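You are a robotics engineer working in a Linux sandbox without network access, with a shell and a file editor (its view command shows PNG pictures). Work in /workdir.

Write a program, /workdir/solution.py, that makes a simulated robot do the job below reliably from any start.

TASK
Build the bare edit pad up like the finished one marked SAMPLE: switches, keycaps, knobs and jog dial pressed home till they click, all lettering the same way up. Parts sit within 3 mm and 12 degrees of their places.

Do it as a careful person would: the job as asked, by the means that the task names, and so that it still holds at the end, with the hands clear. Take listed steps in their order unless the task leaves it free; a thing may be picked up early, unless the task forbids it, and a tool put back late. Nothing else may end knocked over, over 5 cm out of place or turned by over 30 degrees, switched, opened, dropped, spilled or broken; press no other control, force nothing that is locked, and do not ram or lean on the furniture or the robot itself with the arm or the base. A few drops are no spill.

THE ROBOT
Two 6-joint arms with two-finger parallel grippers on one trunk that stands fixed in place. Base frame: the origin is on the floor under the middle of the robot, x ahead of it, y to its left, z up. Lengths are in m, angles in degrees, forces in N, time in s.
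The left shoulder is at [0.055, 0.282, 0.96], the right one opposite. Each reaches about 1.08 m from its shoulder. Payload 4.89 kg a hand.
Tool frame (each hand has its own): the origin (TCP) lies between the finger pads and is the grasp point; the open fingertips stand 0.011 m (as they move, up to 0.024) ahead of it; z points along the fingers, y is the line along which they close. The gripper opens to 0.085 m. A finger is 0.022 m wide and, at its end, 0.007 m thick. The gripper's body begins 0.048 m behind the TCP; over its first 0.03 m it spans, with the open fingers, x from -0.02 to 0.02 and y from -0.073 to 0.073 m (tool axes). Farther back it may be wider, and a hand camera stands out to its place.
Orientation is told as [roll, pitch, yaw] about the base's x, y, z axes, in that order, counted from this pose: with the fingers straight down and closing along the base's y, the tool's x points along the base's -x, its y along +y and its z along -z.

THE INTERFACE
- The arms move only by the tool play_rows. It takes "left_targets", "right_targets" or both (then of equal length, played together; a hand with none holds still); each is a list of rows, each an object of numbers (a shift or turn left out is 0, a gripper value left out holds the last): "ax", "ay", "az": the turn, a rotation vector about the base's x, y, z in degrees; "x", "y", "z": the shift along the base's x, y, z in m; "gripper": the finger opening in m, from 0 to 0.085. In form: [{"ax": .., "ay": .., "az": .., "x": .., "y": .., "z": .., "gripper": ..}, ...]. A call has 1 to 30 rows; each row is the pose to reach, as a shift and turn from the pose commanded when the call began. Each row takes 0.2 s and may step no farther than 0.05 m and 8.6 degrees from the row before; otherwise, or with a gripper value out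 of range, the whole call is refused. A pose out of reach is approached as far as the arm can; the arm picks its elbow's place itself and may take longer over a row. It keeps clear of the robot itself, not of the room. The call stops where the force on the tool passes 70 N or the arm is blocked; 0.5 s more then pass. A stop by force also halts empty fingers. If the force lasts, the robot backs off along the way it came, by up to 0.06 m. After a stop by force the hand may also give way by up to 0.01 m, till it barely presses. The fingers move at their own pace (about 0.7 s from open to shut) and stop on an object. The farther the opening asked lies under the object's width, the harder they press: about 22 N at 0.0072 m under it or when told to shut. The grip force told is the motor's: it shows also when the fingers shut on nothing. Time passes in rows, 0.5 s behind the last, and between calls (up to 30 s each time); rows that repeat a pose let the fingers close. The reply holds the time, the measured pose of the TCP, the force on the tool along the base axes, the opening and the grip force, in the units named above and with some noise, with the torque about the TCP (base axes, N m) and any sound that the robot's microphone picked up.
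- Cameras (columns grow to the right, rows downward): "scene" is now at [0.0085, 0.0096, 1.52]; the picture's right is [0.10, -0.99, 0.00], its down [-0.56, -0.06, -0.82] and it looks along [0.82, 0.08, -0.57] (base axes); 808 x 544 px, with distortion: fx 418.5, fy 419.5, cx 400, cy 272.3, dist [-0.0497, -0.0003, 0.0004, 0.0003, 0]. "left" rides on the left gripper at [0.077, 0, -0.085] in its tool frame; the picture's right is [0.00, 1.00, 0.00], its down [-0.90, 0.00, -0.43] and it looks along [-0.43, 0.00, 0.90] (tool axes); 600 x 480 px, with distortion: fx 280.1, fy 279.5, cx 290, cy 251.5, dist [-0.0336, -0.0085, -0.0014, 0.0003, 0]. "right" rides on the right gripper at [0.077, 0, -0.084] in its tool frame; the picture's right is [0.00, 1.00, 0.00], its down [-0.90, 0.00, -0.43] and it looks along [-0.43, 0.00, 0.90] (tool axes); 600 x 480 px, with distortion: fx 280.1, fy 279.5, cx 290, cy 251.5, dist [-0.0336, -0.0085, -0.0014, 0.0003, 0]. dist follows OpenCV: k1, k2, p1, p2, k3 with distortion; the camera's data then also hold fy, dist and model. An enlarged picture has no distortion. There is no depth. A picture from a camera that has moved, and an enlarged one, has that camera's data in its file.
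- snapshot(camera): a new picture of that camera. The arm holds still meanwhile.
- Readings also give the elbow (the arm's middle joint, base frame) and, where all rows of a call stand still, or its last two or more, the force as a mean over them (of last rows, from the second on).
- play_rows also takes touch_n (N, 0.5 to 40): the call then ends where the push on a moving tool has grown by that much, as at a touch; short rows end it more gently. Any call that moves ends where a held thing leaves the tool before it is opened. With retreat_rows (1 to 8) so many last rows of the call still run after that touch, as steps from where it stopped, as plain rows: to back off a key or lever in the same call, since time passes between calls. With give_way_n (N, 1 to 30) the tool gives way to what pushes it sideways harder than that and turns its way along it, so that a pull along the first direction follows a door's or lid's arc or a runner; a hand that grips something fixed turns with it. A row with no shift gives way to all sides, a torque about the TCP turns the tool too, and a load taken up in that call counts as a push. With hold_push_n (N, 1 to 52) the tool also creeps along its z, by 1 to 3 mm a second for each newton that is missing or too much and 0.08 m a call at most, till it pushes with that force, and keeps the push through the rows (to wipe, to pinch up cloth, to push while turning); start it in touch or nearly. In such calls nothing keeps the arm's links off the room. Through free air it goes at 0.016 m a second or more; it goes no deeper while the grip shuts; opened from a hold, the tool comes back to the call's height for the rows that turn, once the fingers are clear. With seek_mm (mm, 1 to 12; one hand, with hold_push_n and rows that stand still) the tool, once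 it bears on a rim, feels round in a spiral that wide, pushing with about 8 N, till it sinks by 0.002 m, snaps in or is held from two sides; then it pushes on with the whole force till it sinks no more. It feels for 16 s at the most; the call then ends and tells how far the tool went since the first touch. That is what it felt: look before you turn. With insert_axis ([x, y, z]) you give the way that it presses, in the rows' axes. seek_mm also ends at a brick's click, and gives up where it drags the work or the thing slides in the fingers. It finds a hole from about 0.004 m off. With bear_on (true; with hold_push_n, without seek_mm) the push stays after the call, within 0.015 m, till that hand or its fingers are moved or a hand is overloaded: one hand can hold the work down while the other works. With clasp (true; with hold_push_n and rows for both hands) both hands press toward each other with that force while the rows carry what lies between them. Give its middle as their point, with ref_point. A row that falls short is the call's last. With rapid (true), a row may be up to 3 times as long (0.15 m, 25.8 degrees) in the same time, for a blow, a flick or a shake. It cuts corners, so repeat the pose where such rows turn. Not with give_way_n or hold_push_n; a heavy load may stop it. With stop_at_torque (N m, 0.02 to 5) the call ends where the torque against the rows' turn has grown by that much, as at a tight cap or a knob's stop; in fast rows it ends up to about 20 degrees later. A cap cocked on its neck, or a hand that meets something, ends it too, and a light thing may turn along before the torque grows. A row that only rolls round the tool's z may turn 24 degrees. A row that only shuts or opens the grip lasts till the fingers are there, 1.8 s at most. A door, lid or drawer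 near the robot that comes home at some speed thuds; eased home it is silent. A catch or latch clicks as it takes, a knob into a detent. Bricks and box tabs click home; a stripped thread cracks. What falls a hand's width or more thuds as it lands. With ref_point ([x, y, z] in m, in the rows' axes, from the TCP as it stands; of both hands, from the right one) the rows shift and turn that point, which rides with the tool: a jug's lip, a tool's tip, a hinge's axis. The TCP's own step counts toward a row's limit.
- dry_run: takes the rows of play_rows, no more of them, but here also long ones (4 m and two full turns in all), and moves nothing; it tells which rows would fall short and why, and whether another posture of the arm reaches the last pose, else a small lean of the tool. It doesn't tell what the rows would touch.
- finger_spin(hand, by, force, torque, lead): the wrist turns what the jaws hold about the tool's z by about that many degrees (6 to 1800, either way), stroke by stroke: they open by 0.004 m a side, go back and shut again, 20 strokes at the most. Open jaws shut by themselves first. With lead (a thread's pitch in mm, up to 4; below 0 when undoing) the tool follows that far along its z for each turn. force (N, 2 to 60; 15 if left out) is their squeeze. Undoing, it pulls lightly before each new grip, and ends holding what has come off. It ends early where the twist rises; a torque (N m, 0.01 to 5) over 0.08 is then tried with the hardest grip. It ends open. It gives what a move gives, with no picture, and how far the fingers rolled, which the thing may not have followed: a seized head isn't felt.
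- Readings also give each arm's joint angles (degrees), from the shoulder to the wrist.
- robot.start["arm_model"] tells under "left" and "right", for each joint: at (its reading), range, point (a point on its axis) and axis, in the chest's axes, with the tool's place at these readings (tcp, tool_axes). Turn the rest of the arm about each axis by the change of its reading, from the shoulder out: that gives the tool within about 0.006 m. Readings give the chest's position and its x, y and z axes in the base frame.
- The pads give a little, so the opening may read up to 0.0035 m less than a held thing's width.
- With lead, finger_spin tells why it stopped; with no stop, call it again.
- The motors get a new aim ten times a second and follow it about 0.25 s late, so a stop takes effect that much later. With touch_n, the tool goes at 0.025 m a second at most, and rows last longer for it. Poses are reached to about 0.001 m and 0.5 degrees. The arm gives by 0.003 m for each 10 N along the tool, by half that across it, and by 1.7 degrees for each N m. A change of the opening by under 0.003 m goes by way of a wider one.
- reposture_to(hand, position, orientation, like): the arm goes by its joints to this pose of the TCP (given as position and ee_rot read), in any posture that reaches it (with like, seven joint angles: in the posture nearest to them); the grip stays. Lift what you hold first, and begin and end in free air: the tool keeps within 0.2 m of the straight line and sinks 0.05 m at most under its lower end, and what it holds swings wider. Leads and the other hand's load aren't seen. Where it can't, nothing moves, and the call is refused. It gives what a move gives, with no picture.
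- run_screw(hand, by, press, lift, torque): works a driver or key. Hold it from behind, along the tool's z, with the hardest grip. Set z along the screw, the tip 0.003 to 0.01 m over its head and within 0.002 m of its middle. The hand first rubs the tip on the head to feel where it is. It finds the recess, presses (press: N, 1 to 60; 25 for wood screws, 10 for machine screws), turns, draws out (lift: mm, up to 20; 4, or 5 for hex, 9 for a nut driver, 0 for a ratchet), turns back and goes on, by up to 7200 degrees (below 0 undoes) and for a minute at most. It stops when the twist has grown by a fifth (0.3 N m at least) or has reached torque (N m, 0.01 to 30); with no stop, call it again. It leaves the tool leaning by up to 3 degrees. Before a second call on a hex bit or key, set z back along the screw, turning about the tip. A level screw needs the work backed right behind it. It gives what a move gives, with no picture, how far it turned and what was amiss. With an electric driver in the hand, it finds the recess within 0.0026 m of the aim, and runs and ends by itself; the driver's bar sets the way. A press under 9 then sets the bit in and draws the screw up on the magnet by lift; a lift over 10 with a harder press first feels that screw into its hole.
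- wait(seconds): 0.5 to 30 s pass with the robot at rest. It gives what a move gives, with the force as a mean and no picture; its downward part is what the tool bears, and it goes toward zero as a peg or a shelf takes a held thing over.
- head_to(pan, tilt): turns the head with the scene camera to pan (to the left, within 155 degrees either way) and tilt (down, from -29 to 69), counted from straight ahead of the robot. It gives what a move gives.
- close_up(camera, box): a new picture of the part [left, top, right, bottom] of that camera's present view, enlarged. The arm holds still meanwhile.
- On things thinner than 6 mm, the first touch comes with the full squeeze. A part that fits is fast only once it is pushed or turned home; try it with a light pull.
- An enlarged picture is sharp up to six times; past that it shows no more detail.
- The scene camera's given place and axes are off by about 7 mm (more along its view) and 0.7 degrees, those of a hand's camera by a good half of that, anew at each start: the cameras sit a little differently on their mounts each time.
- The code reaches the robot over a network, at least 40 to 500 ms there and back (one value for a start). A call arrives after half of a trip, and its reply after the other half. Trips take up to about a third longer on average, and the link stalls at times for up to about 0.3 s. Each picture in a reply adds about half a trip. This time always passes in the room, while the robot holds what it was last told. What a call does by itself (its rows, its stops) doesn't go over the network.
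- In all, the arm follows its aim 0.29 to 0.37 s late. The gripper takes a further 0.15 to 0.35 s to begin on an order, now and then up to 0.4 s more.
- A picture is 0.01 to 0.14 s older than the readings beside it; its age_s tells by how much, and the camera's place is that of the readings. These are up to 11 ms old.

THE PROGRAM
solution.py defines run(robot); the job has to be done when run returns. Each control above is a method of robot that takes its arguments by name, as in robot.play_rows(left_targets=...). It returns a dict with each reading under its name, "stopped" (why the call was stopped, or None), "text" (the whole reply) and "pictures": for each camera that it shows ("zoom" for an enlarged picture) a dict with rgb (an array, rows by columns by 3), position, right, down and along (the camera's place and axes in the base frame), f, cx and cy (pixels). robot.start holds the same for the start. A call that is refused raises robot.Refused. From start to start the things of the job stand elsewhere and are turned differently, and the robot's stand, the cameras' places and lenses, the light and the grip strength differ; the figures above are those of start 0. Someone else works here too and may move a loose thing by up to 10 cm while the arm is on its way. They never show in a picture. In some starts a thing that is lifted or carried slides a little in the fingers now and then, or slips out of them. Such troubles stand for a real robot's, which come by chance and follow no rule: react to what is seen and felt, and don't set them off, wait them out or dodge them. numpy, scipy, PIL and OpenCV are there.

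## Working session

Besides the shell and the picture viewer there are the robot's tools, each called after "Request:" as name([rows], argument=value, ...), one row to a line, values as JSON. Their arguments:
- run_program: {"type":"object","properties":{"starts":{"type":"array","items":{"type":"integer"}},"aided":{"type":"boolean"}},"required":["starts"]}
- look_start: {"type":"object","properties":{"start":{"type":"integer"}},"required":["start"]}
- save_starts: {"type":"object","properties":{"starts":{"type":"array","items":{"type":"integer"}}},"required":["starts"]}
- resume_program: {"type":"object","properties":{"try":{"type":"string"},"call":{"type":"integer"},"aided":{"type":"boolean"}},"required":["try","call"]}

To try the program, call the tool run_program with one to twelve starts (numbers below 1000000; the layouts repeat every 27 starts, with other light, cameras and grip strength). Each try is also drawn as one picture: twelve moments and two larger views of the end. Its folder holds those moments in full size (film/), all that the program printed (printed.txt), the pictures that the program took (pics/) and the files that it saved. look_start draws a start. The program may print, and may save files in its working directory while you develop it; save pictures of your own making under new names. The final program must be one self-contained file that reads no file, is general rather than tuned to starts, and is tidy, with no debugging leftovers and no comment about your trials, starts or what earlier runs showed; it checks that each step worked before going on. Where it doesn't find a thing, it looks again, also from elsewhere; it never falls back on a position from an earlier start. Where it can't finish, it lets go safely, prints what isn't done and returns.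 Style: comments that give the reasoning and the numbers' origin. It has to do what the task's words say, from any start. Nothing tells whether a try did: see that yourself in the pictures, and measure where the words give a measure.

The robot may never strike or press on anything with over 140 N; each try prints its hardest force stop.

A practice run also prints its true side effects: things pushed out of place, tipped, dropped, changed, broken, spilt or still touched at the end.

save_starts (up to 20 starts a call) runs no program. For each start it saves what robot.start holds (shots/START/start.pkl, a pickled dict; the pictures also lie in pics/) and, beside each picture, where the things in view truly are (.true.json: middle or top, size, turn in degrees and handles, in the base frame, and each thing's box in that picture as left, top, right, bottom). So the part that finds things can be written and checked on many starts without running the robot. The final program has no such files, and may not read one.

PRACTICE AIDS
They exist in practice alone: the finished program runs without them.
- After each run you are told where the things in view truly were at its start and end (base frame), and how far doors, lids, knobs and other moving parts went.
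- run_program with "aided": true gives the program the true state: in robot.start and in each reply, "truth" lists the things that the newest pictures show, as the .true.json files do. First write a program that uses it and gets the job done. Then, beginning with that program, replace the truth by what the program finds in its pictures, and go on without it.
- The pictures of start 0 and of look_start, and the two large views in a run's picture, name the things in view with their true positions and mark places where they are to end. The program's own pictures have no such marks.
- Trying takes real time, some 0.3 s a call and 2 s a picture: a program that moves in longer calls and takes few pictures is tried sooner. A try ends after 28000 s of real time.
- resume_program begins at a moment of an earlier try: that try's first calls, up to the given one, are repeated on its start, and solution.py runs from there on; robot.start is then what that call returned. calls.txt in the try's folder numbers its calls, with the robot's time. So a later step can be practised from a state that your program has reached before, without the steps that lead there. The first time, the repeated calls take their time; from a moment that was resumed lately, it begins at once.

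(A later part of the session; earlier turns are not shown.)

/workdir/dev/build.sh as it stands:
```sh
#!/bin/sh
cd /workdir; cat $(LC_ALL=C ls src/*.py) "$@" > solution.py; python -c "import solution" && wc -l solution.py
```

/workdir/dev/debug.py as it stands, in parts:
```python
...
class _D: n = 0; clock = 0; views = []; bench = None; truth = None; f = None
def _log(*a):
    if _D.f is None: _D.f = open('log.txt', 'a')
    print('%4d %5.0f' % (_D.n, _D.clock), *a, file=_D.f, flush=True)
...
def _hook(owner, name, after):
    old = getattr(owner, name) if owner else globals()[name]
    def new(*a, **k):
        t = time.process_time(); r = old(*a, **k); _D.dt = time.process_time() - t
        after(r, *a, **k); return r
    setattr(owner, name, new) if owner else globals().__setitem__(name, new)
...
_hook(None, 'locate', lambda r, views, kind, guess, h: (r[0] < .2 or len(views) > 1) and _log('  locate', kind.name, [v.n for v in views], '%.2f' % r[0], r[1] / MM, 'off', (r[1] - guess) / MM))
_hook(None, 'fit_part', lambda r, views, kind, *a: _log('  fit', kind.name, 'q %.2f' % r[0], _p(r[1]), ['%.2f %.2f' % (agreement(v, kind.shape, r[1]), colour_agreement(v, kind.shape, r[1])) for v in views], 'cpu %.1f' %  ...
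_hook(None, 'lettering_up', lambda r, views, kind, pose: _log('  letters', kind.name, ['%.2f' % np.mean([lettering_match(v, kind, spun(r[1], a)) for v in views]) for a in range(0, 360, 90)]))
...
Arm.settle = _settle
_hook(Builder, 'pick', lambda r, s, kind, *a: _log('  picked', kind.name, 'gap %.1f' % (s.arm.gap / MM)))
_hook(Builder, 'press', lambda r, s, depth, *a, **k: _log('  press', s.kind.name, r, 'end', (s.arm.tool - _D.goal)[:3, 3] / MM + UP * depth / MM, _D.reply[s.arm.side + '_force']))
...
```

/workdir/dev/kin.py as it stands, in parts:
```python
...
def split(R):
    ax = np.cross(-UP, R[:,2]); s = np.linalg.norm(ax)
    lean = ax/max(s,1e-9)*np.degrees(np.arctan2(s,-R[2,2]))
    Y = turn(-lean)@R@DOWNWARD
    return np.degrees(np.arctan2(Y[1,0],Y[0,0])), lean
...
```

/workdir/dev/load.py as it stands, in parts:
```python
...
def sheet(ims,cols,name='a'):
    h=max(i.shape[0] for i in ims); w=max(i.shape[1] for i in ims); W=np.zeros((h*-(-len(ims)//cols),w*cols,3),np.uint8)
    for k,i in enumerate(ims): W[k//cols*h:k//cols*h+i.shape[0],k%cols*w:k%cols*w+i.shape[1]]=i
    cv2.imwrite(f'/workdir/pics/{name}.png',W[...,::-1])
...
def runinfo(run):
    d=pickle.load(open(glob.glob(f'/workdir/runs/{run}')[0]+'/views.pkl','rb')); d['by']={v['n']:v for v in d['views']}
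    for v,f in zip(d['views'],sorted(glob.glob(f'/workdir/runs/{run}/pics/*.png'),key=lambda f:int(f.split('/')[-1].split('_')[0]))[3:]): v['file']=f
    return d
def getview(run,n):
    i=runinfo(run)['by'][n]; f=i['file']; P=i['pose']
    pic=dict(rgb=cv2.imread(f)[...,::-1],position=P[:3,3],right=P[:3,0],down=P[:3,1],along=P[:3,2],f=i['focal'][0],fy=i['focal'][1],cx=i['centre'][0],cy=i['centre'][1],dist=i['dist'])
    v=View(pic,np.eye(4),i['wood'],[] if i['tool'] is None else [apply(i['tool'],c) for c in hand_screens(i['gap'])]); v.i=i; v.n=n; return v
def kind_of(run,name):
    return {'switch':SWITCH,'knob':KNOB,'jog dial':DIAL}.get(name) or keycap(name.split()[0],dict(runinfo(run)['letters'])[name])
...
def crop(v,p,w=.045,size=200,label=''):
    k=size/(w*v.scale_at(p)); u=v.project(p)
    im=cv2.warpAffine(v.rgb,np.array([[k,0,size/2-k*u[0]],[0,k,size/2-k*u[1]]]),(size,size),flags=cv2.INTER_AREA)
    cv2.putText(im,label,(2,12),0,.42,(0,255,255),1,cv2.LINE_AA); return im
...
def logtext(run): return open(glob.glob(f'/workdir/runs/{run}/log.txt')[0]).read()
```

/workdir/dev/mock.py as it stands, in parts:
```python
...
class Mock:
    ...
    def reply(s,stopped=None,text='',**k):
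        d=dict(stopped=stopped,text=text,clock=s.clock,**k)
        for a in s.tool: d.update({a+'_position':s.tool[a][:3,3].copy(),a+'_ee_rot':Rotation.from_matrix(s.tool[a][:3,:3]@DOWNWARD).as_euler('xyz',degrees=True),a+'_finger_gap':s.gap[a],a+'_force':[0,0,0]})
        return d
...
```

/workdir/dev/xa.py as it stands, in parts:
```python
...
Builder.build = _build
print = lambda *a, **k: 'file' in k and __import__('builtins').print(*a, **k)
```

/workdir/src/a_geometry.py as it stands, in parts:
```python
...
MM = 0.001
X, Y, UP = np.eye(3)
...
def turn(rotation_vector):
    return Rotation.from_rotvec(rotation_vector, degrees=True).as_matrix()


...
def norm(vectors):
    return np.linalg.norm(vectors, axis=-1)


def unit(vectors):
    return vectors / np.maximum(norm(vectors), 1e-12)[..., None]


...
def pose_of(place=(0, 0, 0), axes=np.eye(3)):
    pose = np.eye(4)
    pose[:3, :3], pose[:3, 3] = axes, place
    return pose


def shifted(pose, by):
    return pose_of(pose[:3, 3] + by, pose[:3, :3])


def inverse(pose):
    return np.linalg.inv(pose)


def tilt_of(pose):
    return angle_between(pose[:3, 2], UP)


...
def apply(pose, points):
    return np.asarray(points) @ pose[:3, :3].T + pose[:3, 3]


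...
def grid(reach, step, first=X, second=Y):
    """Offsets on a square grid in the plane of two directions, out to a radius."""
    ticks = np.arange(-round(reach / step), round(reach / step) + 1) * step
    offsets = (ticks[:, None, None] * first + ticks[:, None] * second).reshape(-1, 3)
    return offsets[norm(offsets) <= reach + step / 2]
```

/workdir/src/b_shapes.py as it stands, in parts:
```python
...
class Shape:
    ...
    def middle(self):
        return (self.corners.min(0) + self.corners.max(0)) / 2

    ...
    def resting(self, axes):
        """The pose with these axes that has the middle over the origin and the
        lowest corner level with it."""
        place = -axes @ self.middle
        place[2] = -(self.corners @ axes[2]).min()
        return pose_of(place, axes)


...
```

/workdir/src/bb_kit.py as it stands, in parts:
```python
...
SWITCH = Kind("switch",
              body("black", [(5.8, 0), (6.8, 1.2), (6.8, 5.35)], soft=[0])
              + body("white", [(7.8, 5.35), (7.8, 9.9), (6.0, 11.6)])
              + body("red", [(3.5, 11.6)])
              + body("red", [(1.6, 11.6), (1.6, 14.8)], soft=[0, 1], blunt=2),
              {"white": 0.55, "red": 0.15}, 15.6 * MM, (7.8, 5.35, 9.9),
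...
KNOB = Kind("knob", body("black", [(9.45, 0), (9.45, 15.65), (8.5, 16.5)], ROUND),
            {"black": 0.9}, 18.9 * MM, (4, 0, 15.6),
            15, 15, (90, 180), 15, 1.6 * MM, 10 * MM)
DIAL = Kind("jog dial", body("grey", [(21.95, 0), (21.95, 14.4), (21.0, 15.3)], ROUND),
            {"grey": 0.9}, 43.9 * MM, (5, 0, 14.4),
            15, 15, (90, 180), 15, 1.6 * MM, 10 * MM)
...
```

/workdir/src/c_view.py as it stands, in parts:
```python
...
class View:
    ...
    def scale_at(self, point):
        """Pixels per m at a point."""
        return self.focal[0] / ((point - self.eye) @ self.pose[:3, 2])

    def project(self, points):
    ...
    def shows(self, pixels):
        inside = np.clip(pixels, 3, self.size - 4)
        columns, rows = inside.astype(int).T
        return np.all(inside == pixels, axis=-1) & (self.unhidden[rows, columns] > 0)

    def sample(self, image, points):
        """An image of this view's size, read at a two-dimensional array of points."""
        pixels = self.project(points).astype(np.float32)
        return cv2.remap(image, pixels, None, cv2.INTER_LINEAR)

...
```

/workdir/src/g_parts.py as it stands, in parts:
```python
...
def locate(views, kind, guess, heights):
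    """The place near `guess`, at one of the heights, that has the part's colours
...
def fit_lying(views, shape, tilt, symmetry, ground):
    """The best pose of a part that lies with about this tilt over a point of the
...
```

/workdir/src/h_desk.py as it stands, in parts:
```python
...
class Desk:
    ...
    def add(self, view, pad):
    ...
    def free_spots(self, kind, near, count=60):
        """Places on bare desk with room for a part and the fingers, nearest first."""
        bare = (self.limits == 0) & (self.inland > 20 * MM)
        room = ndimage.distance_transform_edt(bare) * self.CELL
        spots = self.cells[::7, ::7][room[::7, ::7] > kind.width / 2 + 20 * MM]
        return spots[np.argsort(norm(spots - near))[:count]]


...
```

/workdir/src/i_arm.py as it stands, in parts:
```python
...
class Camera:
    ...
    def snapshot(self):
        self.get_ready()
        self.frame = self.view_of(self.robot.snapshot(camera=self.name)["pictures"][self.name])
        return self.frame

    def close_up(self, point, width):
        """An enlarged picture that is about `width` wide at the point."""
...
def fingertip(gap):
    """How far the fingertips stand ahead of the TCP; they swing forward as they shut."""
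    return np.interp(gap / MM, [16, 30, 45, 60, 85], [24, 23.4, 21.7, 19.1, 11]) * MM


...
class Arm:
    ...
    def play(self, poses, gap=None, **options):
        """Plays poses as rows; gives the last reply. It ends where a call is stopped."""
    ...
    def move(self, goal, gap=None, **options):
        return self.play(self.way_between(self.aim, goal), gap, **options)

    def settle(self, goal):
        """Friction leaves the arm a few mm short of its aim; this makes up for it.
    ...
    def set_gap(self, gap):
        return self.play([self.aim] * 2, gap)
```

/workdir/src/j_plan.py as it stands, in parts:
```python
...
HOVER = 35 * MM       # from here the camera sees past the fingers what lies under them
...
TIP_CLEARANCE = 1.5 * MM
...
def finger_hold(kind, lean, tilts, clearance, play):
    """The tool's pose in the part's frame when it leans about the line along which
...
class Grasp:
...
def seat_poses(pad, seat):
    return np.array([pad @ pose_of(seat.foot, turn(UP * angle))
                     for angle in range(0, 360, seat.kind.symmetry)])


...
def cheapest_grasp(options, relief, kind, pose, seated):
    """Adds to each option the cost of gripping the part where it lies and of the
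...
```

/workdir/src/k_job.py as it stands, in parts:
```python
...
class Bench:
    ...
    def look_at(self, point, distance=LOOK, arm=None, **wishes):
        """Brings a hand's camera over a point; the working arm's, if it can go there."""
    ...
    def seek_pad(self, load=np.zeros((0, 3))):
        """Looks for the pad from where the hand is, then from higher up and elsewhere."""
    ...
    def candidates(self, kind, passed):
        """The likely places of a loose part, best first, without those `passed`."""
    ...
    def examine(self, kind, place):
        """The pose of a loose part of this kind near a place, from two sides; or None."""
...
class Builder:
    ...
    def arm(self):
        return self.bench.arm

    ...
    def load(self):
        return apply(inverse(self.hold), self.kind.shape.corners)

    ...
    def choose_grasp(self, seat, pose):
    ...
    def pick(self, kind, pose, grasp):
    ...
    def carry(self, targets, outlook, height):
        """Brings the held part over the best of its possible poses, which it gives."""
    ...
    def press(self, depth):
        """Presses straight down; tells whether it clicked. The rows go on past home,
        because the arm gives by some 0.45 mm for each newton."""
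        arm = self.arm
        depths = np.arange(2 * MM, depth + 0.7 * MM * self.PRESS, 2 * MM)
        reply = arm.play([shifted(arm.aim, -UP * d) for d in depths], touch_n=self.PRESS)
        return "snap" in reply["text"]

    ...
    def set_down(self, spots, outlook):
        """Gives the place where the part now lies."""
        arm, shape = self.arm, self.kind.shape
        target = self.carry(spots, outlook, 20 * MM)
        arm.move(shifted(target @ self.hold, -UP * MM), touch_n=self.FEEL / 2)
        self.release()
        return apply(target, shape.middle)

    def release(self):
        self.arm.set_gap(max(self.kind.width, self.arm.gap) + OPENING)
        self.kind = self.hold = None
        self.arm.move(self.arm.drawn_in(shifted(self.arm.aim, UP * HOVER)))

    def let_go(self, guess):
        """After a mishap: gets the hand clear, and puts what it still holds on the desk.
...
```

Request:
run_program(starts=[2,3,4,16,19,25])

```text
start 2: the program ran to its end; ended at 429 s after 344 calls; force stops 0; side effects: none; picture: runs/012_start2/film.png
truly, at the start (base frame, m): bare edit pad middle [0.795, 0.0, 0.798], turned -90.0 degrees; key switch middle [0.756, 0.119, 0.788], turned 13.0 degrees; rec keycap middle [0.746, -0.156, 0.786], turned -84.0 degrees; key switch middle [0.685, 0.066, 0.787], turned -51.0 degrees; play keycap middle [0.792, -0.429, 0.786], turned 119.0 degrees; key switch middle [0.679, 0.114, 0.787], turned 7.0 degrees; stop keycap middle [0.69, -0.31, 0.786], turned 156.0 degrees; key switch middle [0.67, 0.257, 0.787], turned -91.0 degrees; loop keycap middle [0.695, -0.149, 0.786], turned -147.0 degrees; key switch middle [0.878, -0.018, 0.787], turned -56.0 degrees; undo keycap middle [0.741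, -0.34, 0.786], turned 57.0 degrees; key switch middle [0.881, 0.366, 0.787], turned -37.0 degrees; mark keycap middle [0.706, -0.075, 0.786], turned 120.0 degrees; key switch middle [0.884, 0.226, 0.787], turned 43.0 degrees; solo keycap middle [0.719, -0.2, 0.786], turned -77.0 degrees; key switch middle [0.825, 0.283, 0.787], turned -3.0 degrees
truly, at the end (base frame, m): bare edit pad middle [0.795, 0.0, 0.798], turned -90.0 degrees; key switch middle [0.756, 0.119, 0.788], turned 13.0 degrees; rec keycap middle [0.746, -0.156, 0.786], turned -84.0 degrees; key switch middle [0.685, 0.066, 0.787], turned -51.0 degrees; play keycap middle [0.792, -0.429, 0.786], turned 119.0 degrees; key switch middle [0.679, 0.114, 0.787], turned 7.0 degrees; stop keycap middle [0.69, -0.31, 0.786], turned 156.0 degrees; key switch middle [0.67, 0.257, 0.787], turned -91.0 degrees; loop keycap middle [0.695, -0.149, 0.786], turned -147.0 degrees; key switch middle [0.878, -0.018, 0.787], turned -56.0 degrees; undo keycap middle [0.741, -0.34, 0.786], turned 57.0 degrees; key switch middle [0.881, 0.366, 0.787], turned -37.0 degrees; mark keycap middle [0.706, -0.075, 0.786], turned 120.0 degrees; key switch middle [0.884, 0.226, 0.787], turned 43.0 degrees; solo keycap middle [0.719, -0.2, 0.786], turned -77.0 degrees; key switch middle [0.825, 0.283, 0.787], turned -3.0 degrees

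start 3: the program ran to its end; ended at 356 s after 343 calls; force stops 0; side effects: none; picture: runs/012_start3/film.png
truly, at the start (base frame, m): bare edit pad middle [0.895, 0.2, 0.798], turned -90.0 degrees; key switch middle [0.786, 0.513, 0.787], turned -167.0 degrees; rec keycap middle [0.984, 0.224, 0.786], turned 61.0 degrees; key switch middle [0.976, 0.522, 0.787], turned -121.0 degrees; play keycap middle [0.829, 0.015, 0.786], turned 125.0 degrees; key switch middle [0.778, 0.151, 0.787], turned 29.0 degrees; stop keycap middle [0.838, -0.074, 0.786], turned -148.0 degrees; key switch middle [0.939, 0.373, 0.787], turned -118.0 degrees; loop keycap middle [0.78, 0.014, 0.786], turned -36.0 degrees; key switch middle [0.906, 0.323, 0.787], turned -165.0 degrees; undo keycap middle [0.769, -0.027, 0.786], turned 78.0 degrees; key switch middle [0.926, 0.414, 0.787], turned 180.0 degrees; mark keycap middle [0.887, -0.167, 0.786], turned 50.0 degrees; key switch middle [0.773, 0.437, 0.787], turned 36.0 degrees; solo keycap middle [0.816, 0.153, 0.786], turned -158.0 degrees; key switch middle [0.974, 0.338, 0.787], turned 176.0 degrees
truly, at the end (base frame, m): bare edit pad middle [0.895, 0.2, 0.798], turned -90.0 degrees; key switch middle [0.786, 0.513, 0.787], turned -167.0 degrees; rec keycap middle [0.984, 0.224, 0.786], turned 61.0 degrees; key switch middle [0.976, 0.522, 0.787], turned -121.0 degrees; play keycap middle [0.829, 0.015, 0.786], turned 125.0 degrees; key switch middle [0.778, 0.151, 0.787], turned 29.0 degrees; stop keycap middle [0.838, -0.074, 0.786], turned -148.0 degrees; key switch middle [0.939, 0.373, 0.787], turned -118.0 degrees; loop keycap middle [0.78, 0.014, 0.786], turned -36.0 degrees; key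 switch middle [0.906, 0.323, 0.787], turned -165.0 degrees; undo keycap middle [0.769, -0.027, 0.786], turned 78.0 degrees; key switch middle [0.926, 0.414, 0.787], turned 180.0 degrees; mark keycap middle [0.887, -0.167, 0.786], turned 50.0 degrees; key switch middle [0.773, 0.437, 0.787], turned 36.0 degrees; solo keycap middle [0.816, 0.153, 0.786], turned -158.0 degrees; key switch middle [0.974, 0.338, 0.787], turned 176.0 degrees

start 4: the program ran to its end; ended at 359 s after 351 calls; force stops 0; side effects: none; picture: runs/012_start4/film.png
truly, at the start (base frame, m): bare edit pad middle [0.845, 0.05, 0.798], turned -90.0 degrees; key switch middle [0.763, 0.009, 0.787], turned 78.0 degrees; rec keycap middle [0.935, 0.017, 0.786], turned 0.0 degrees; play keycap middle [0.925, -0.027, 0.786], turned -137.0 degrees; key switch middle [0.718, 0.065, 0.787], turned 32.0 degrees; stop keycap middle [0.795, -0.27, 0.786], turned 174.0 degrees; key switch middle [0.937, 0.417, 0.787], turned -150.0 degrees; loop keycap middle [0.924, 0.181, 0.786], turned 33.0 degrees; key switch middle [0.769, 0.147, 0.787], turned 138.0 degrees; undo keycap middle [0.936, -0.372, 0.786], turned -16.0 degrees; key switch middle [0.828, 0.398, 0.787], turned 88.0 degrees; mark keycap middle [0.766, 0.068, 0.786], turned 133.0 degrees; key switch middle [0.892, 0.247, 0.787], turned -105.0 degrees; solo keycap middle [0.738, 0.119, 0.786], turned 75.0 degrees; key switch middle [0.769, -0.065, 0.787], turned 168.0 degrees; save keycap middle [0.792, -0.142, 0.786], turned -147.0 degrees
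truly, at the end (base frame, m): bare edit pad middle [0.845, 0.05, 0.798], turned -90.0 degrees; key switch middle [0.763, 0.009, 0.787], turned 78.0 degrees; rec keycap middle [0.935, 0.017, 0.786], turned 0.0 degrees; key switch middle [0.928, 0.126, 0.787], turned 33.0 degrees; play keycap middle [0.925, -0.027, 0.786], turned -137.0 degrees; key switch middle [0.718, 0.065, 0.787], turned 32.0 degrees; stop keycap middle [0.795, -0.27, 0.786], turned 174.0 degrees; loop keycap middle [0.924, 0.181, 0.786], turned 33.0 degrees; key switch middle [0.769, 0.147, 0.787], turned 138.0 degrees; undo keycap middle [0.936, -0.372, 0.786], turned -16.0 degrees; key switch middle [0.828, 0.398, 0.787], turned 88.0 degrees; mark keycap middle [0.766, 0.068, 0.786], turned 133.0 degrees; solo keycap middle [0.738, 0.119, 0.786], turned 75.0 degrees; key switch middle [0.769, -0.065, 0.787], turned 168.0 degrees; save keycap middle [0.792, -0.142, 0.786], turned -147.0 degrees; small pad knob middle [0.734, 0.267, 0.788], turned 169.0 degrees

start 16: the program ran to its end; ended at 324 s after 341 calls; force stops 0; side effects: none; picture: runs/012_start16/film.png
truly, at the start (base frame, m): bare edit pad middle [0.846, 0.189, 0.798], turned -89.0 degrees; key switch middle [0.734, 0.509, 0.787], turned -145.0 degrees; rec keycap middle [0.708, 0.101, 0.786], turned 71.0 degrees; key switch middle [0.692, 0.051, 0.787], turned 159.0 degrees; play keycap middle [0.748, -0.232, 0.786], turned 78.0 degrees; key switch middle [0.826, 0.498, 0.787], turned 8.0 degrees; stop keycap middle [0.785, 0.063, 0.786], turned 48.0 degrees; key switch middle [0.748, 0.277, 0.787], turned -137.0 degrees; loop keycap middle [0.683, 0.253, 0.786], turned 93.0 degrees;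 key switch middle [0.751, 0.121, 0.787], turned 141.0 degrees; undo keycap middle [0.711, -0.186, 0.786], turned 108.0 degrees; key switch middle [0.71, 0.583, 0.787], turned 42.0 degrees; mark keycap middle [0.73, -0.058, 0.786], turned -84.0 degrees; key switch middle [0.83, 0.334, 0.787], turned -56.0 degrees; solo keycap middle [0.747, 0.181, 0.786], turned 14.0 degrees; key switch middle [0.672, 0.165, 0.787], turned -128.0 degrees
truly, at the end (base frame, m): bare edit pad middle [0.846, 0.189, 0.798], turned -89.0 degrees; key switch middle [0.734, 0.509, 0.787], turned -145.0 degrees; rec keycap middle [0.708, 0.101, 0.786], turned 71.0 degrees; key switch middle [0.692, 0.051, 0.787], turned 159.0 degrees; play keycap middle [0.748, -0.232, 0.786], turned 78.0 degrees; key switch middle [0.826, 0.498, 0.787], turned 8.0 degrees; stop keycap middle [0.785, 0.063, 0.786], turned 48.0 degrees; key switch middle [0.748, 0.277, 0.787], turned -137.0 degrees; loop keycap middle [0.683, 0.253, 0.786], turned 93.0 degrees; key switch middle [0.751, 0.121, 0.787], turned 141.0 degrees; undo keycap middle [0.711, -0.186, 0.786], turned 108.0 degrees; key switch middle [0.71, 0.583, 0.787], turned 42.0 degrees; mark keycap middle [0.73, -0.058, 0.786], turned -84.0 degrees; key switch middle [0.83, 0.334, 0.787], turned -56.0 degrees; solo keycap middle [0.747, 0.181, 0.786], turned 14.0 degrees; key switch middle [0.672, 0.165, 0.787], turned -128.0 degrees

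start 19: the program ran to its end; ended at 434 s after 343 calls; force stops 0; side effects: none; picture: runs/012_start19/film.png
truly, at the start (base frame, m): bare edit pad middle [0.862, 0.0, 0.798], turned 55.0 degrees; key switch middle [0.87, 0.355, 0.787], turned -24.0 degrees; rec keycap middle [0.865, -0.172, 0.786], turned -77.0 degrees; key switch middle [0.948, 0.382, 0.787], turned 4.0 degrees; play keycap middle [0.826, -0.382, 0.786], turned 85.0 degrees; key switch middle [0.847, 0.309, 0.787], turned -133.0 degrees; stop keycap middle [0.824, -0.177, 0.786], turned -139.0 degrees; key switch middle [0.995, 0.043, 0.787], turned -149.0 degrees; loop keycap middle [0.799, -0.138, 0.786], turned -80.0 degrees; key switch middle [0.799, 0.309, 0.787], turned 100.0 degrees; undo keycap middle [0.86, -0.294, 0.786], turned -92.0 degrees; key switch middle [0.921, 0.201, 0.787], turned 95.0 degrees; mark keycap middle [0.822, -0.291, 0.786], turned -19.0 degrees; key switch middle [0.991, -0.056, 0.787], turned 112.0 degrees; solo keycap middle [0.782, -0.207, 0.786], turned 91.0 degrees; key switch middle [0.778, 0.179, 0.787], turned 171.0 degrees
truly, at the end (base frame, m): bare edit pad middle [0.862, 0.0, 0.798], turned 55.0 degrees; key switch middle [0.87, 0.355, 0.787], turned -24.0 degrees; rec keycap middle [0.865, -0.172, 0.786], turned -77.0 degrees; key switch middle [0.948, 0.382, 0.787], turned 4.0 degrees; play keycap middle [0.826, -0.382, 0.786], turned 85.0 degrees; key switch middle [0.847, 0.309, 0.787], turned -133.0 degrees; stop keycap middle [0.824, -0.177, 0.786], turned -139.0 degrees; key switch middle [0.995, 0.043, 0.787], turned -149.0 degrees; loop keycap middle [0.799, -0.138, 0.786], turned -80.0 degrees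; key switch middle [0.799, 0.309, 0.787], turned 100.0 degrees; undo keycap middle [0.86, -0.294, 0.786], turned -92.0 degrees; key switch middle [0.921, 0.201, 0.787], turned 95.0 degrees; mark keycap middle [0.822, -0.291, 0.786], turned -19.0 degrees; key switch middle [0.991, -0.056, 0.787], turned 112.0 degrees; solo keycap middle [0.782, -0.207, 0.786], turned 91.0 degrees; key switch middle [0.778, 0.179, 0.787], turned 171.0 degrees

start 25: the program ran to its end; ended at 394 s after 335 calls; force stops 0; side effects: none; picture: runs/012_start25/film.png
truly, at the start (base frame, m): bare edit pad middle [0.814, 0.095, 0.798], turned -177.0 degrees; key switch middle [0.902, 0.323, 0.787], turned -168.0 degrees; rec keycap middle [0.798, -0.062, 0.786], turned -89.0 degrees; key switch middle [0.852, 0.402, 0.787], turned -127.0 degrees; play keycap middle [0.817, -0.006, 0.786], turned 163.0 degrees; key switch middle [0.721, 0.32, 0.787], turned 43.0 degrees; stop keycap middle [0.778, -0.22, 0.786], turned -77.0 degrees; key switch middle [0.744, -0.126, 0.787], turned 27.0 degrees; loop keycap middle [0.819, -0.11, 0.786], turned -73.0 degrees; key switch middle [0.721, 0.229, 0.787], turned 63.0 degrees; undo keycap middle [0.716, -0.024, 0.786], turned 179.0 degrees; key switch middle [0.878, 0.181, 0.787], turned 126.0 degrees; mark keycap middle [0.933, -0.355, 0.786], turned -16.0 degrees; key switch middle [0.759, -0.007, 0.787], turned -84.0 degrees; solo keycap middle [0.93, 0.01, 0.786], turned 171.0 degrees; key switch middle [0.863, -0.009, 0.787], turned 52.0 degrees
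truly, at the end (base frame, m): bare edit pad middle [0.814, 0.095, 0.798], turned -177.0 degrees; key switch middle [0.902, 0.323, 0.787], turned -168.0 degrees; rec keycap middle [0.798, -0.062, 0.786], turned -89.0 degrees; key switch middle [0.852, 0.402, 0.787], turned -127.0 degrees; play keycap middle [0.817, -0.006, 0.786], turned 163.0 degrees; key switch middle [0.721, 0.32, 0.787], turned 43.0 degrees; stop keycap middle [0.778, -0.22, 0.786], turned -77.0 degrees; key switch middle [0.744, -0.126, 0.787], turned 27.0 degrees; loop keycap middle [0.819, -0.11, 0.786], turned -73.0 degrees; key switch middle [0.721, 0.229, 0.787], turned 63.0 degrees; undo keycap middle [0.716, -0.024, 0.786], turned 179.0 degrees; key switch middle [0.878, 0.181, 0.787], turned 126.0 degrees; mark keycap middle [0.933, -0.355, 0.786], turned -16.0 degrees; key switch middle [0.759, -0.007, 0.787], turned -84.0 degrees; solo keycap middle [0.93, 0.01, 0.786], turned 171.0 degrees; key switch middle [0.863, -0.009, 0.787], turned 52.0 degrees
```

```bash
cd /workdir && export OMP_NUM_THREADS=1 && grep -h "mount 4\|MISHAP\|END" runs/012*/log.txt | sed 's/  */ /g' | cut -c1-130; cat >> dev/load.py <<'E'
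def places(pattern):
    for f in sorted(glob.glob(f'/workdir/runs/{pattern}/log.txt')):
        run=f.split('/')[-2]
        for m in re.finditer(r'PLACE (.*?) \[(\d+), (\d+)\] \[(.*?)\]',open(f).read()):
            yield run,m[1],(int(m[2]),int(m[3])),np.array(m[4].split(),float)*MM
def all_kinds(run): return [SWITCH]+[kind_of(run,k) for k,_ in runinfo(run)['letters']]+[KNOB,DIAL]
def pmap(f,items):
    import multiprocessing as mp
    cv2.setNumThreads(0)
    with mp.Pool(2) as p: return p.map(f,list(items),1)
E
cat > /tmp/t.py <<'E'
exec(open('dev/load.py').read())
def work(c):
    run,name,ns,place=c; views=[getview(run,n) for n in ns]; h=runinfo(run)['desk']; out=[]
    for k in all_kinds(run):
        s,p=locate(views,k,place,h+k.shape.middle[2]+np.arange(0,46,9)*MM)
        if s>.1 and norm((p-place)[:2])<.02:
            q,pose=fit_lying(views,k.shape,0,k.symmetry,np.r_[p[:2],h]); out.append((q,k.name,s,pose))
    return c,sorted(out,key=lambda o:-o[0])
R=pmap(work,places('012*')); pickle.dump(R,open('/tmp/R.pkl','wb'))
E
time python /tmp/t.py; cat > /tmp/t2.py <<'E'
exec(open('dev/load.py').read())
R=pickle.load(open('/tmp/R.pkl','rb')); ims=[]; import collections
by=collections.defaultdict(list)
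for i,(c,o) in enumerate(R):
    if o and o[0][0]>.76: by[c[0]].append(o[0][1].split()[0][:3])
    else: ims.append(crop(getview(c[0],c[2][0]),c[3],.05,112,'%d %s'%(i,'%s %.2f'%(o[0][1][:3],o[0][0]) if o else '')))
for r in by: print(r,dict(collections.Counter(by[r])))
print(len(ims)); sheet(ims,14)
E
python /tmp/t2.py
```

```text
 29 33 mount 4 [-0.4 -2.8 1.9] [-0.1 -0.2 -0.2] [846.1 189.2 804.2] yaw -89.6 tilt 0.0 miss 0.06
 43 56 mount 4 [-0.2 0.7 5. ] [-0.1 -0.2 0.2] [846.1 189.1 804.2] yaw -89.5 tilt 0.0 miss 0.08
 341 324 END pad [846.1 189.1 804.2] yaw -89.5 tilt 0.0 real 294 cpu 20
 30 41 mount 4 [-1.1 -2.1 -4.5] [ 0.1 -0.3 0.1] [861.9 -0.1 804.5] yaw 55.5 tilt 0.0 miss 0.09
 44 72 mount 4 [-1. -1.9 -5.3] [ 0. -0.3 0.2] [861.7 -0.1 804.5] yaw 55.7 tilt 0.0 miss 0.17
 343 434 END pad [861.7 -0.1 804.5] yaw 55.7 tilt 0.0 real 341 cpu 21
 30 40 mount 4 [ 0.3 -0.9 -3.7] [ 0.2 0.3 -0. ] [795.4 -0.2 804.8] yaw -89.9 tilt 0.0 miss 0.07
 44 70 mount 4 [3.5 0.1 3.1] [ 0.2 0.1 -0. ] [795.1 -0.2 804.8] yaw -90.1 tilt 0.0 miss 0.07
 344 428 END pad [795.1 -0.2 804.8] yaw -90.1 tilt 0.0 real 344 cpu 21
 30 38 mount 4 [0.6 2.1 0.7] [ 0.1 -0. -0.1] [814. 94.7 804.1] yaw -176.9 tilt 0.0 miss 0.13
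 44 64 mount 4 [-0.7 -3.4 8.2] [ 0.3 -0.4 -0.1] [814.1 94.7 804.1] yaw -176.9 tilt 0.0 miss 0.10
 335 394 END pad [814.1 94.7 804.1] yaw -176.9 tilt 0.0 real 329 cpu 20
 29 33 mount 4 [ 0.7 -1.3 -1.3] [ 0.1 -0.2 -0.2] [895.2 199.7 804.4] yaw -90.0 tilt 0.0 miss 0.07
 43 60 mount 4 [ 3. -0.4 2.9] [0.1 0.1 0.3] [895.1 199.6 804.4] yaw -90.0 tilt 0.0 miss 0.07
 343 356 END pad [895.1 199.6 804.4] yaw -90.0 tilt 0.0 real 316 cpu 21
 30 35 mount 4 [ -0.2 -1.2 -10.3] [-0.4 0. -0.6] [845.6 49.9 804.6] yaw -89.4 tilt 0.0 miss 0.07
 44 62 mount 4 [ 2.4 -1.7 -10.6] [ 0.1 -0. 0.2] [844.9 49.9 804.6] yaw -90.3 tilt 0.0 miss 0.10
 351 359 END pad [844.9 49.9 804.6] yaw -90.3 tilt 0.0 real 313 cpu 21
012_start16 {'kno': 2, 'swi': 8, 'yel': 1, 'pur': 1, 'red': 1, 'bla': 1, 'ora': 1, 'gre': 1}
012_start19 {'swi': 8, 'kno': 2, 'jog': 1, 'whi': 1, 'yel': 1, 'red': 1, 'bla': 1, 'pur': 1, 'ora': 1, 'blu': 1, 'gre': 1}
012_start2 {'swi': 7, 'ora': 1, 'yel': 1, 'red': 1, 'pur': 1, 'bla': 1, 'gre': 1}
012_start25 {'swi': 8, 'kno': 2, 'jog': 1, 'pur': 1, 'gre': 1, 'blu': 1, 'whi': 1, 'red': 1, 'yel': 1, 'bla': 1, 'ora': 1}
012_start3 {'kno': 2, 'swi': 7, 'red': 1, 'pur': 1, 'whi': 1, 'gre': 1, 'yel': 1, 'bla': 1, 'ora': 1}
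012_start4 {'kno': 2, 'swi': 8, 'yel': 1, 'pur': 1, 'ora': 1, 'red': 1, 'gre': 1, 'whi': 1, 'bla': 1, 'blu': 1}
115
real	1m32.153s
user	2m57.820s
sys	0m2.936s
```

View /workdir/pics/a.png

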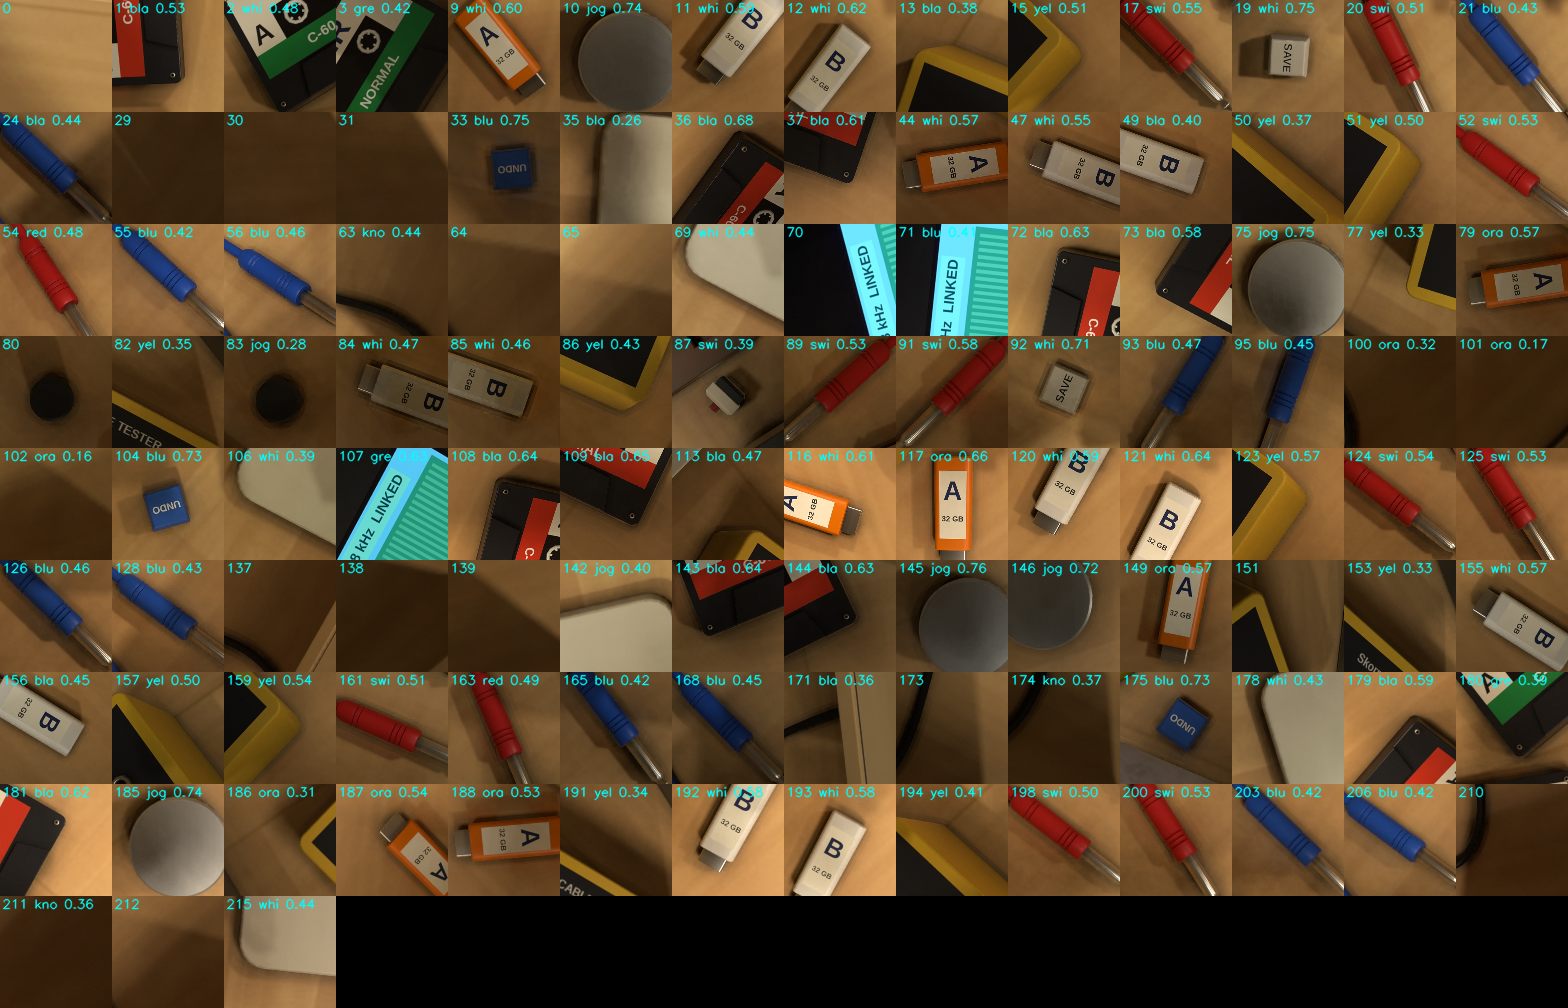

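```bash
cd /workdir && ls -la /tmp/R.pkl pics/a.png && ls runs | tail -7
```

```text
-rw-r--r-- 1 agent agent  191168 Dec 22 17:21 /tmp/R.pkl
-rw-r--r-- 1 agent agent 1949710 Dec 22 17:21 pics/a.png
011_start59
012_start16
012_start19
012_start2
012_start25
012_start3
012_start4
```

```bash
cd /workdir && export OMP_NUM_THREADS=1 && cat > /tmp/t2.py <<'E'
exec(open('dev/load.py').read())
import json
R=pickle.load(open('/tmp/R.pkl','rb'))
for s in (2,3,4,16,19,25):
    T=json.load(open(f'shots/{s}/pics/000_scene.true.json'))['things']
    for t in T[1:]:
        d=[(norm((c[3]-t['centre'])[:2]),i) for i,(c,o) in enumerate(R) if c[0]==f'012_start{s}']; e,i=min(d)
        if e>.012 or t['tilt']>5: print(s,t['name'],t['centre'],t['tilt'],'%.3f'%e,i,R[i][1][:1] and R[i][1][0][:3])
print(re.findall('CAND switch.*',logtext('012_start3')))
for i in (80,83,33,92,100,101,211,29,63,175,145,87,0,65):
    c=R[i][0]; v=getview(c[0],c[2][0]); p=c[3]
    a=p+grid(.005,.001); b=p+grid(.03,.002); b=b[norm(b-p)>.026]
    print(i,'in',np.median(v.sample(v.rgb,a[None])[0],0),np.median(v.sample(v.shades,a[None])[0],0)-v.wood,'out',np.median(v.sample(v.rgb,b[None])[0],0),np.median(v.sample(v.shades,b[None])[0],0)-v.wood,v.wood)
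I=runinfo('012_start3'); ims=[]
p=np.array([.778,.151,.787])
for i in I['views']:
    v=getview('012_start3',i['n'])
    if v.shows(v.project(p)[None])[0] and v.scale_at(p)>1100: ims.append(crop(v,p,.1,200,'%s %d'%(i['name'],i['n'])))
sheet(ims[:14],7)
E
python /tmp/t2.py
```

```text
2 key switch [0.756, 0.119, 0.788] 90 0.003 87 (0.39050835847744914, 'switch', 0.24424382)
3 key switch [0.786, 0.513, 0.787] 141 0.077 150 (0.8934789041143811, 'switch', 1.054257)
['CAND switch [[976, 338], [940, 374], [778, 152], [928, 416], [775, 437], [979, 524], [907, 326], [814, 101], [1030, 350], [1030, 443], [1024, 371], [946, 575]]']
80 in [14. 11.  8.] [-0.13 -0.3  -2.1 ] out [80. 55. 27.] [ 0.08  0.07 -0.98] [0.26 0.52 5.04]
83 in [15. 13.  8.] [-0.13 -0.29 -2.04] out [74.5 50.  23. ] [ 0.1   0.11 -1.07] [0.26 0.52 5.04]
33 in [18. 29. 47.] [-0.59 -0.9  -1.16] out [73. 51. 26.] [ 0.05  0.06 -0.81] [0.27 0.49 4.8 ]
92 in [116. 103.  80.] [-0.15 -0.29 -0.39] out [104.  75.  40.] [ 0.04  0.02 -0.7 ] [0.26 0.52 5.04]
100 in [54. 33. 11.] [ 0.18  0.29 -1.52] out [54. 33. 11.] [ 0.16  0.28 -1.53] [0.24 0.49 5.11]
101 in [56. 34. 11.] [ 0.17  0.31 -1.49] out [59. 36. 12.] [ 0.17  0.29 -1.46] [0.24 0.49 5.11]
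211 in [51. 30.  9.] [ 0.15  0.27 -1.26] out [54. 32. 11.] [ 0.14  0.25 -1.2 ] [0.3  0.49 4.79]
29 in [53. 33. 13.] [ 0.13  0.17 -1.18] out [53. 34. 14.] [ 0.11  0.17 -1.16] [0.27 0.49 4.8 ]
63 in [84. 58. 29.] [ 0.09  0.13 -0.93] out [84.5 59.5 31. ] [ 0.07  0.11 -0.91] [0.24 0.43 5.04]
175 in [24. 42. 74.] [-0.68 -0.97 -0.82] out [90. 70. 49.] [ 0.03  0.01 -0.43] [0.25 0.47 4.76]
145 in [49. 44. 35.] [-0.16 -0.3  -0.84] out [88. 69. 41.] [ 0.01  0.   -0.48] [0.25 0.47 4.76]
87 in [29. 26. 21.] [-0.16 -0.3  -1.55] out [71.5 51.  29. ] [ 0.01 -0.11 -1.02] [0.26 0.52 5.04]
0 in [177. 134.  78.] [-0.01  0.01  0.07] out [165.  125.   72.5] [-0.01  0.    0.  ] [0.27 0.49 4.8 ]
65 in [122.  89.  50.] [ 0.06  0.08 -0.54] out [120.  88.  50.] [ 0.05  0.07 -0.55] [0.24 0.43 5.04]
```

```bash
cd /workdir && export OMP_NUM_THREADS=1 && cat > /tmp/t2.py <<'E'
exec(open('dev/load.py').read())
ims=[]
for run,p in (('012_start3',[.786,.513,.787]),('012_start2',[.756,.119,.788])):
  I=runinfo(run); p=np.array(p); L=[]
  for i in I['views']:
    v=getview(run,i['n'])
    if v.shows(v.project(p)[None])[0] and v.scale_at(p)>900: L.append((i['name']=='scene',v.scale_at(p),crop(v,p,.16,280,'%s %d'%(i['name'],i['n']))))
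  ims+=[l[2] for l in L if l[0]][-1:]+[l[2] for l in sorted([l for l in L if not l[0]],key=lambda l:-l[1])[:4]]
sheet(ims,5)
E
python /tmp/t2.py
```

```text
(no output)
```

View /workdir/pics/a.png

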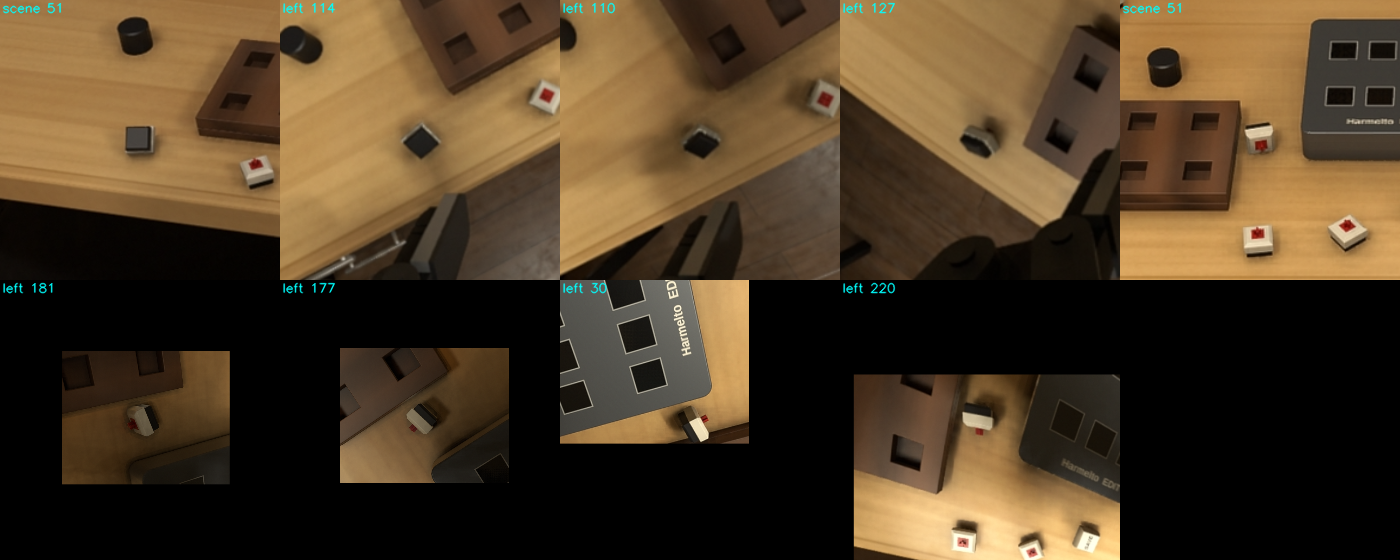

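```bash
cd /workdir && export OMP_NUM_THREADS=1 && cat > dev/xb.py <<'E'

print = lambda *a, **k: 'file' in k and __import__('builtins').print(*a, **k)
def _upright(b, kind, skip):
    for p in b.candidates(kind, skip)[:5]:
        k = replace(kind, tipped=())
        pose = b.examine(k, p)
        if pose is not None and tilt_of(pose) < 3 and _D.q > .7: return pose
_hook(None, 'fit_part', lambda r, *a: setattr(_D, 'q', r[0]))
def _tip(s):
    b = s.bench; rng = np.random.default_rng(int(b.pad[1, 3] * 1000 + 5)); skip = []
    for kind in [SWITCH] * 3 + [x.kind for x in b.seats[8:16]] + [KNOB, KNOB, DIAL]:
        try:
            pose = _upright(b, kind, skip)
            if pose is None: continue
            relief = b.relief([(kind.shape, pose)])
            spots = b.desk.free_spots(kind, pose[:3, 3], 200); spots = spots[spots[:, 0] > b.pad[0, 3] - .09][:30]
            up = np.array([pose_of(p, turn(UP * y)) for p in spots for y in range(0, 360, 30)])
            tilt, height = rng.choice([80, 105, 105]), rng.choice([.003, .03, .06]); options = []
            for angle in range(0, 360, 90):
                frame = pose_of(axes=turn(UP * angle))
                hold, _ = finger_hold(kind, -50, [0, tilt], TIP_CLEARANCE, 8 * MM)
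                lying = shifted(kind.shape.resting(turn(frame[:3, 1] * tilt)), UP * height)
                options += [(0, Grasp(a, frame @ hold, up @ lying, np.zeros(len(up)))) for a in b.arms]
            c, g = cheapest_grasp(options, relief, kind, pose, None)
            if g is None or c > 4: continue
            s.pick(kind, pose, g); p = s.set_down(g.spots, g.outlook); p[2] = .788
            b.look_at(p, .25).snapshot()
            words = dict(blue='undo', orange='mark', purple='solo', white='save', red='rec ', green='play', black='stop', yellow='loop')
            w = words.get(kind.name.split()[0], kind.name.split()[-1]); w = 'key switch' if w == 'switch' else w
            def true():
                T = _D.reply['truth']; T = T['things'] if isinstance(T, dict) else T
                T = [t for t in T if w in t['name']]
                return min(T, key=lambda t: norm(p - t['centre'])) if T else None
            t = true()
            if t is None: _log('LOST'); continue
            p = np.array(t['centre']); views = []
            for _ in range(2):
                camera = b.look_at(p, other_eyes=[v.eye for v in views], arm=b.arm if views else None)
                b.desk.add(camera.snapshot(), b.pad)
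                views.append(camera.close_up(p, 0.07 + 1.6 * kind.width))
            _log('PLACE', kind.name, [v.n for v in views], p / MM, 'tilt', t['tilt'], true()); skip.append(p)
        except Mishap:
            with suppress(Mishap): s.let_go(None)
def _press_tests(s):
    b = s.bench
    for seat, off, mode in [(0, 0, 'pull'), (1, 3, 'seek'), (2, 0, 'tips'), (8, 2.5, 'seek'), (9, 0, 'tips'), (10, 2.5, 'pull'), (16, 2.5, 'seek'), (17, 0, 'tips'), (18, 2.5, 'seek')]:
      try:
        seat = b.seats[seat]; kind = seat.kind
        pose = _upright(b, kind, []); g = s.choose_grasp(seat, pose)
        if g.spots is not None:
            s.pick(kind, pose, g); pose = b.examine(kind, s.set_down(g.spots, g.outlook)); g = s.choose_grasp(seat, pose)
        s.pick(kind, pose, g); arm = s.arm
        target = s.carry(seat_poses(b.pad, seat), 0, HOVER); on_pad = inverse(b.pad) @ target; b.seek_pad(s.load)
        goal = b.pad @ on_pad @ s.hold
        def say(tag, r): _log('X', kind.name, mode, tag, (arm.tool - goal)[:3, 3] / MM, r[arm.side + '_force'], 'gap %.1f' % (arm.gap / MM), (r['stopped'] or '')[:60], [l for l in r['text'].splitlines() if not l.startswith(('left_', 'right_', 'chest', 'head', 'clock')) or 'mean' in l][:4] if tag in ('seek', 'rest') else '')
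        start = shifted(goal, UP * (kind.stroke + 2 * MM) + unit(X + Y) * off * MM); arm.move(start); arm.settle(start)
        say('rest', arm.play([arm.aim] * 4))
        if mode == 'seek':
            say('seek', arm.play([arm.aim] * 10, hold_push_n=12, seek_mm=4, insert_axis=[0, 0, -1])); arm.aim = arm.tool
            say('after', arm.play([arm.aim] * 3))
        elif mode == 'pull':
            s.press(kind.stroke + 2 * MM)
            for k in range(4): say('up', arm.play([shifted(arm.aim, UP * MM)] * 4))
            s.press(4 * MM)
        else:
            say('soft', arm.play([shifted(arm.aim, -UP * d * MM) for d in np.arange(1, kind.stroke / MM + 2.5, .7)], touch_n=2))
        s.release()
        if mode == 'tips':
            arm.set_gap(0); top = apply(b.pad, seat.foot + UP * 2 * kind.shape.middle[2]); goal = pose_of(top - goal[:3, 2] * fingertip(0), goal[:3, :3])
            start = shifted(goal, UP * (kind.stroke + 2 * MM)); arm.move(start); arm.settle(start)
            for F in (12, 20): say('tips', arm.play([shifted(arm.aim, -UP * d * MM) for d in np.arange(2, 30, 2)], touch_n=F))
            arm.move(shifted(goal, UP * HOVER))
        seat.done = True; b.look_at(target[:3, 3]).close_up(target[:3, 3], .1)
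        T = _D.reply['truth']; T = T['things'] if isinstance(T, dict) else T
        _log('X true', [(t['name'], t['centre'], t['yaw'], t['tilt']) for t in T if norm((target[:3, 3] - t['centre'])[:2]) < .012 or 'bare' in t['name']])
      except Mishap:
        with suppress(Mishap): s.let_go(None)
Builder.build = lambda s: (_press_tests if abs(s.bench.pad[1, 3] - .15) < .01 and s.bench.pad[0, 3] < .8 else _tip)(s)
E
dev/build.sh dev/debug.py dev/xb.py; python - <<'E'
import json
for s in range(27):
    T=json.load(open(f'/workdir/shots/{s}/pics/000_scene.true.json'))['things']; print(s,T[0]['centre'][:2],T[0]['yaw'],[(t['name'],t['tilt']) for t in T if t['tilt']>5 or t['foot_top_z'][0]>.783],end='; ')
E
```

```text
1842 solution.py
0 [0.795, 0.15] -90.0 []; 1 [0.795, 0.1] -90.0 []; 2 [0.795, 0.0] -90.0 [('key switch', 90)]; 3 [0.895, 0.2] -90.0 [('key switch', 141)]; 4 [0.845, 0.05] -90.0 []; 5 [0.845, 0.1] -90.0 []; 6 [0.795, 0.1] -90.0 []; 7 [0.845, 0.1] -90.0 []; 8 [0.845, 0.15] -90.0 []; 9 [0.795, 0.05] -90.0 []; 10 [0.895, 0.15] -90.0 []; 11 [0.895, 0.1] -90.0 []; 12 [0.795, 0.1] -90.0 []; 13 [0.845, 0.05] -90.0 []; 14 [0.895, 0.1] -90.0 []; 15 [0.895, 0.1] -90.0 []; 16 [0.846, 0.189] -89.0 []; 17 [0.795, 0.15] -90.0 []; 18 [0.845, 0.05] -90.0 []; 19 [0.862, 0.0] 55.0 []; 20 [0.795, 0.1] -90.0 []; 21 [0.795, 0.05] -90.0 []; 22 [0.845, 0.15] -90.0 []; 23 [0.895, 0.1] -90.0 []; 24 [0.845, 0.05] -90.0 []; 25 [0.814, 0.095] -177.0 []; 26 [0.895, 0.1] -90.0 []; 
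```

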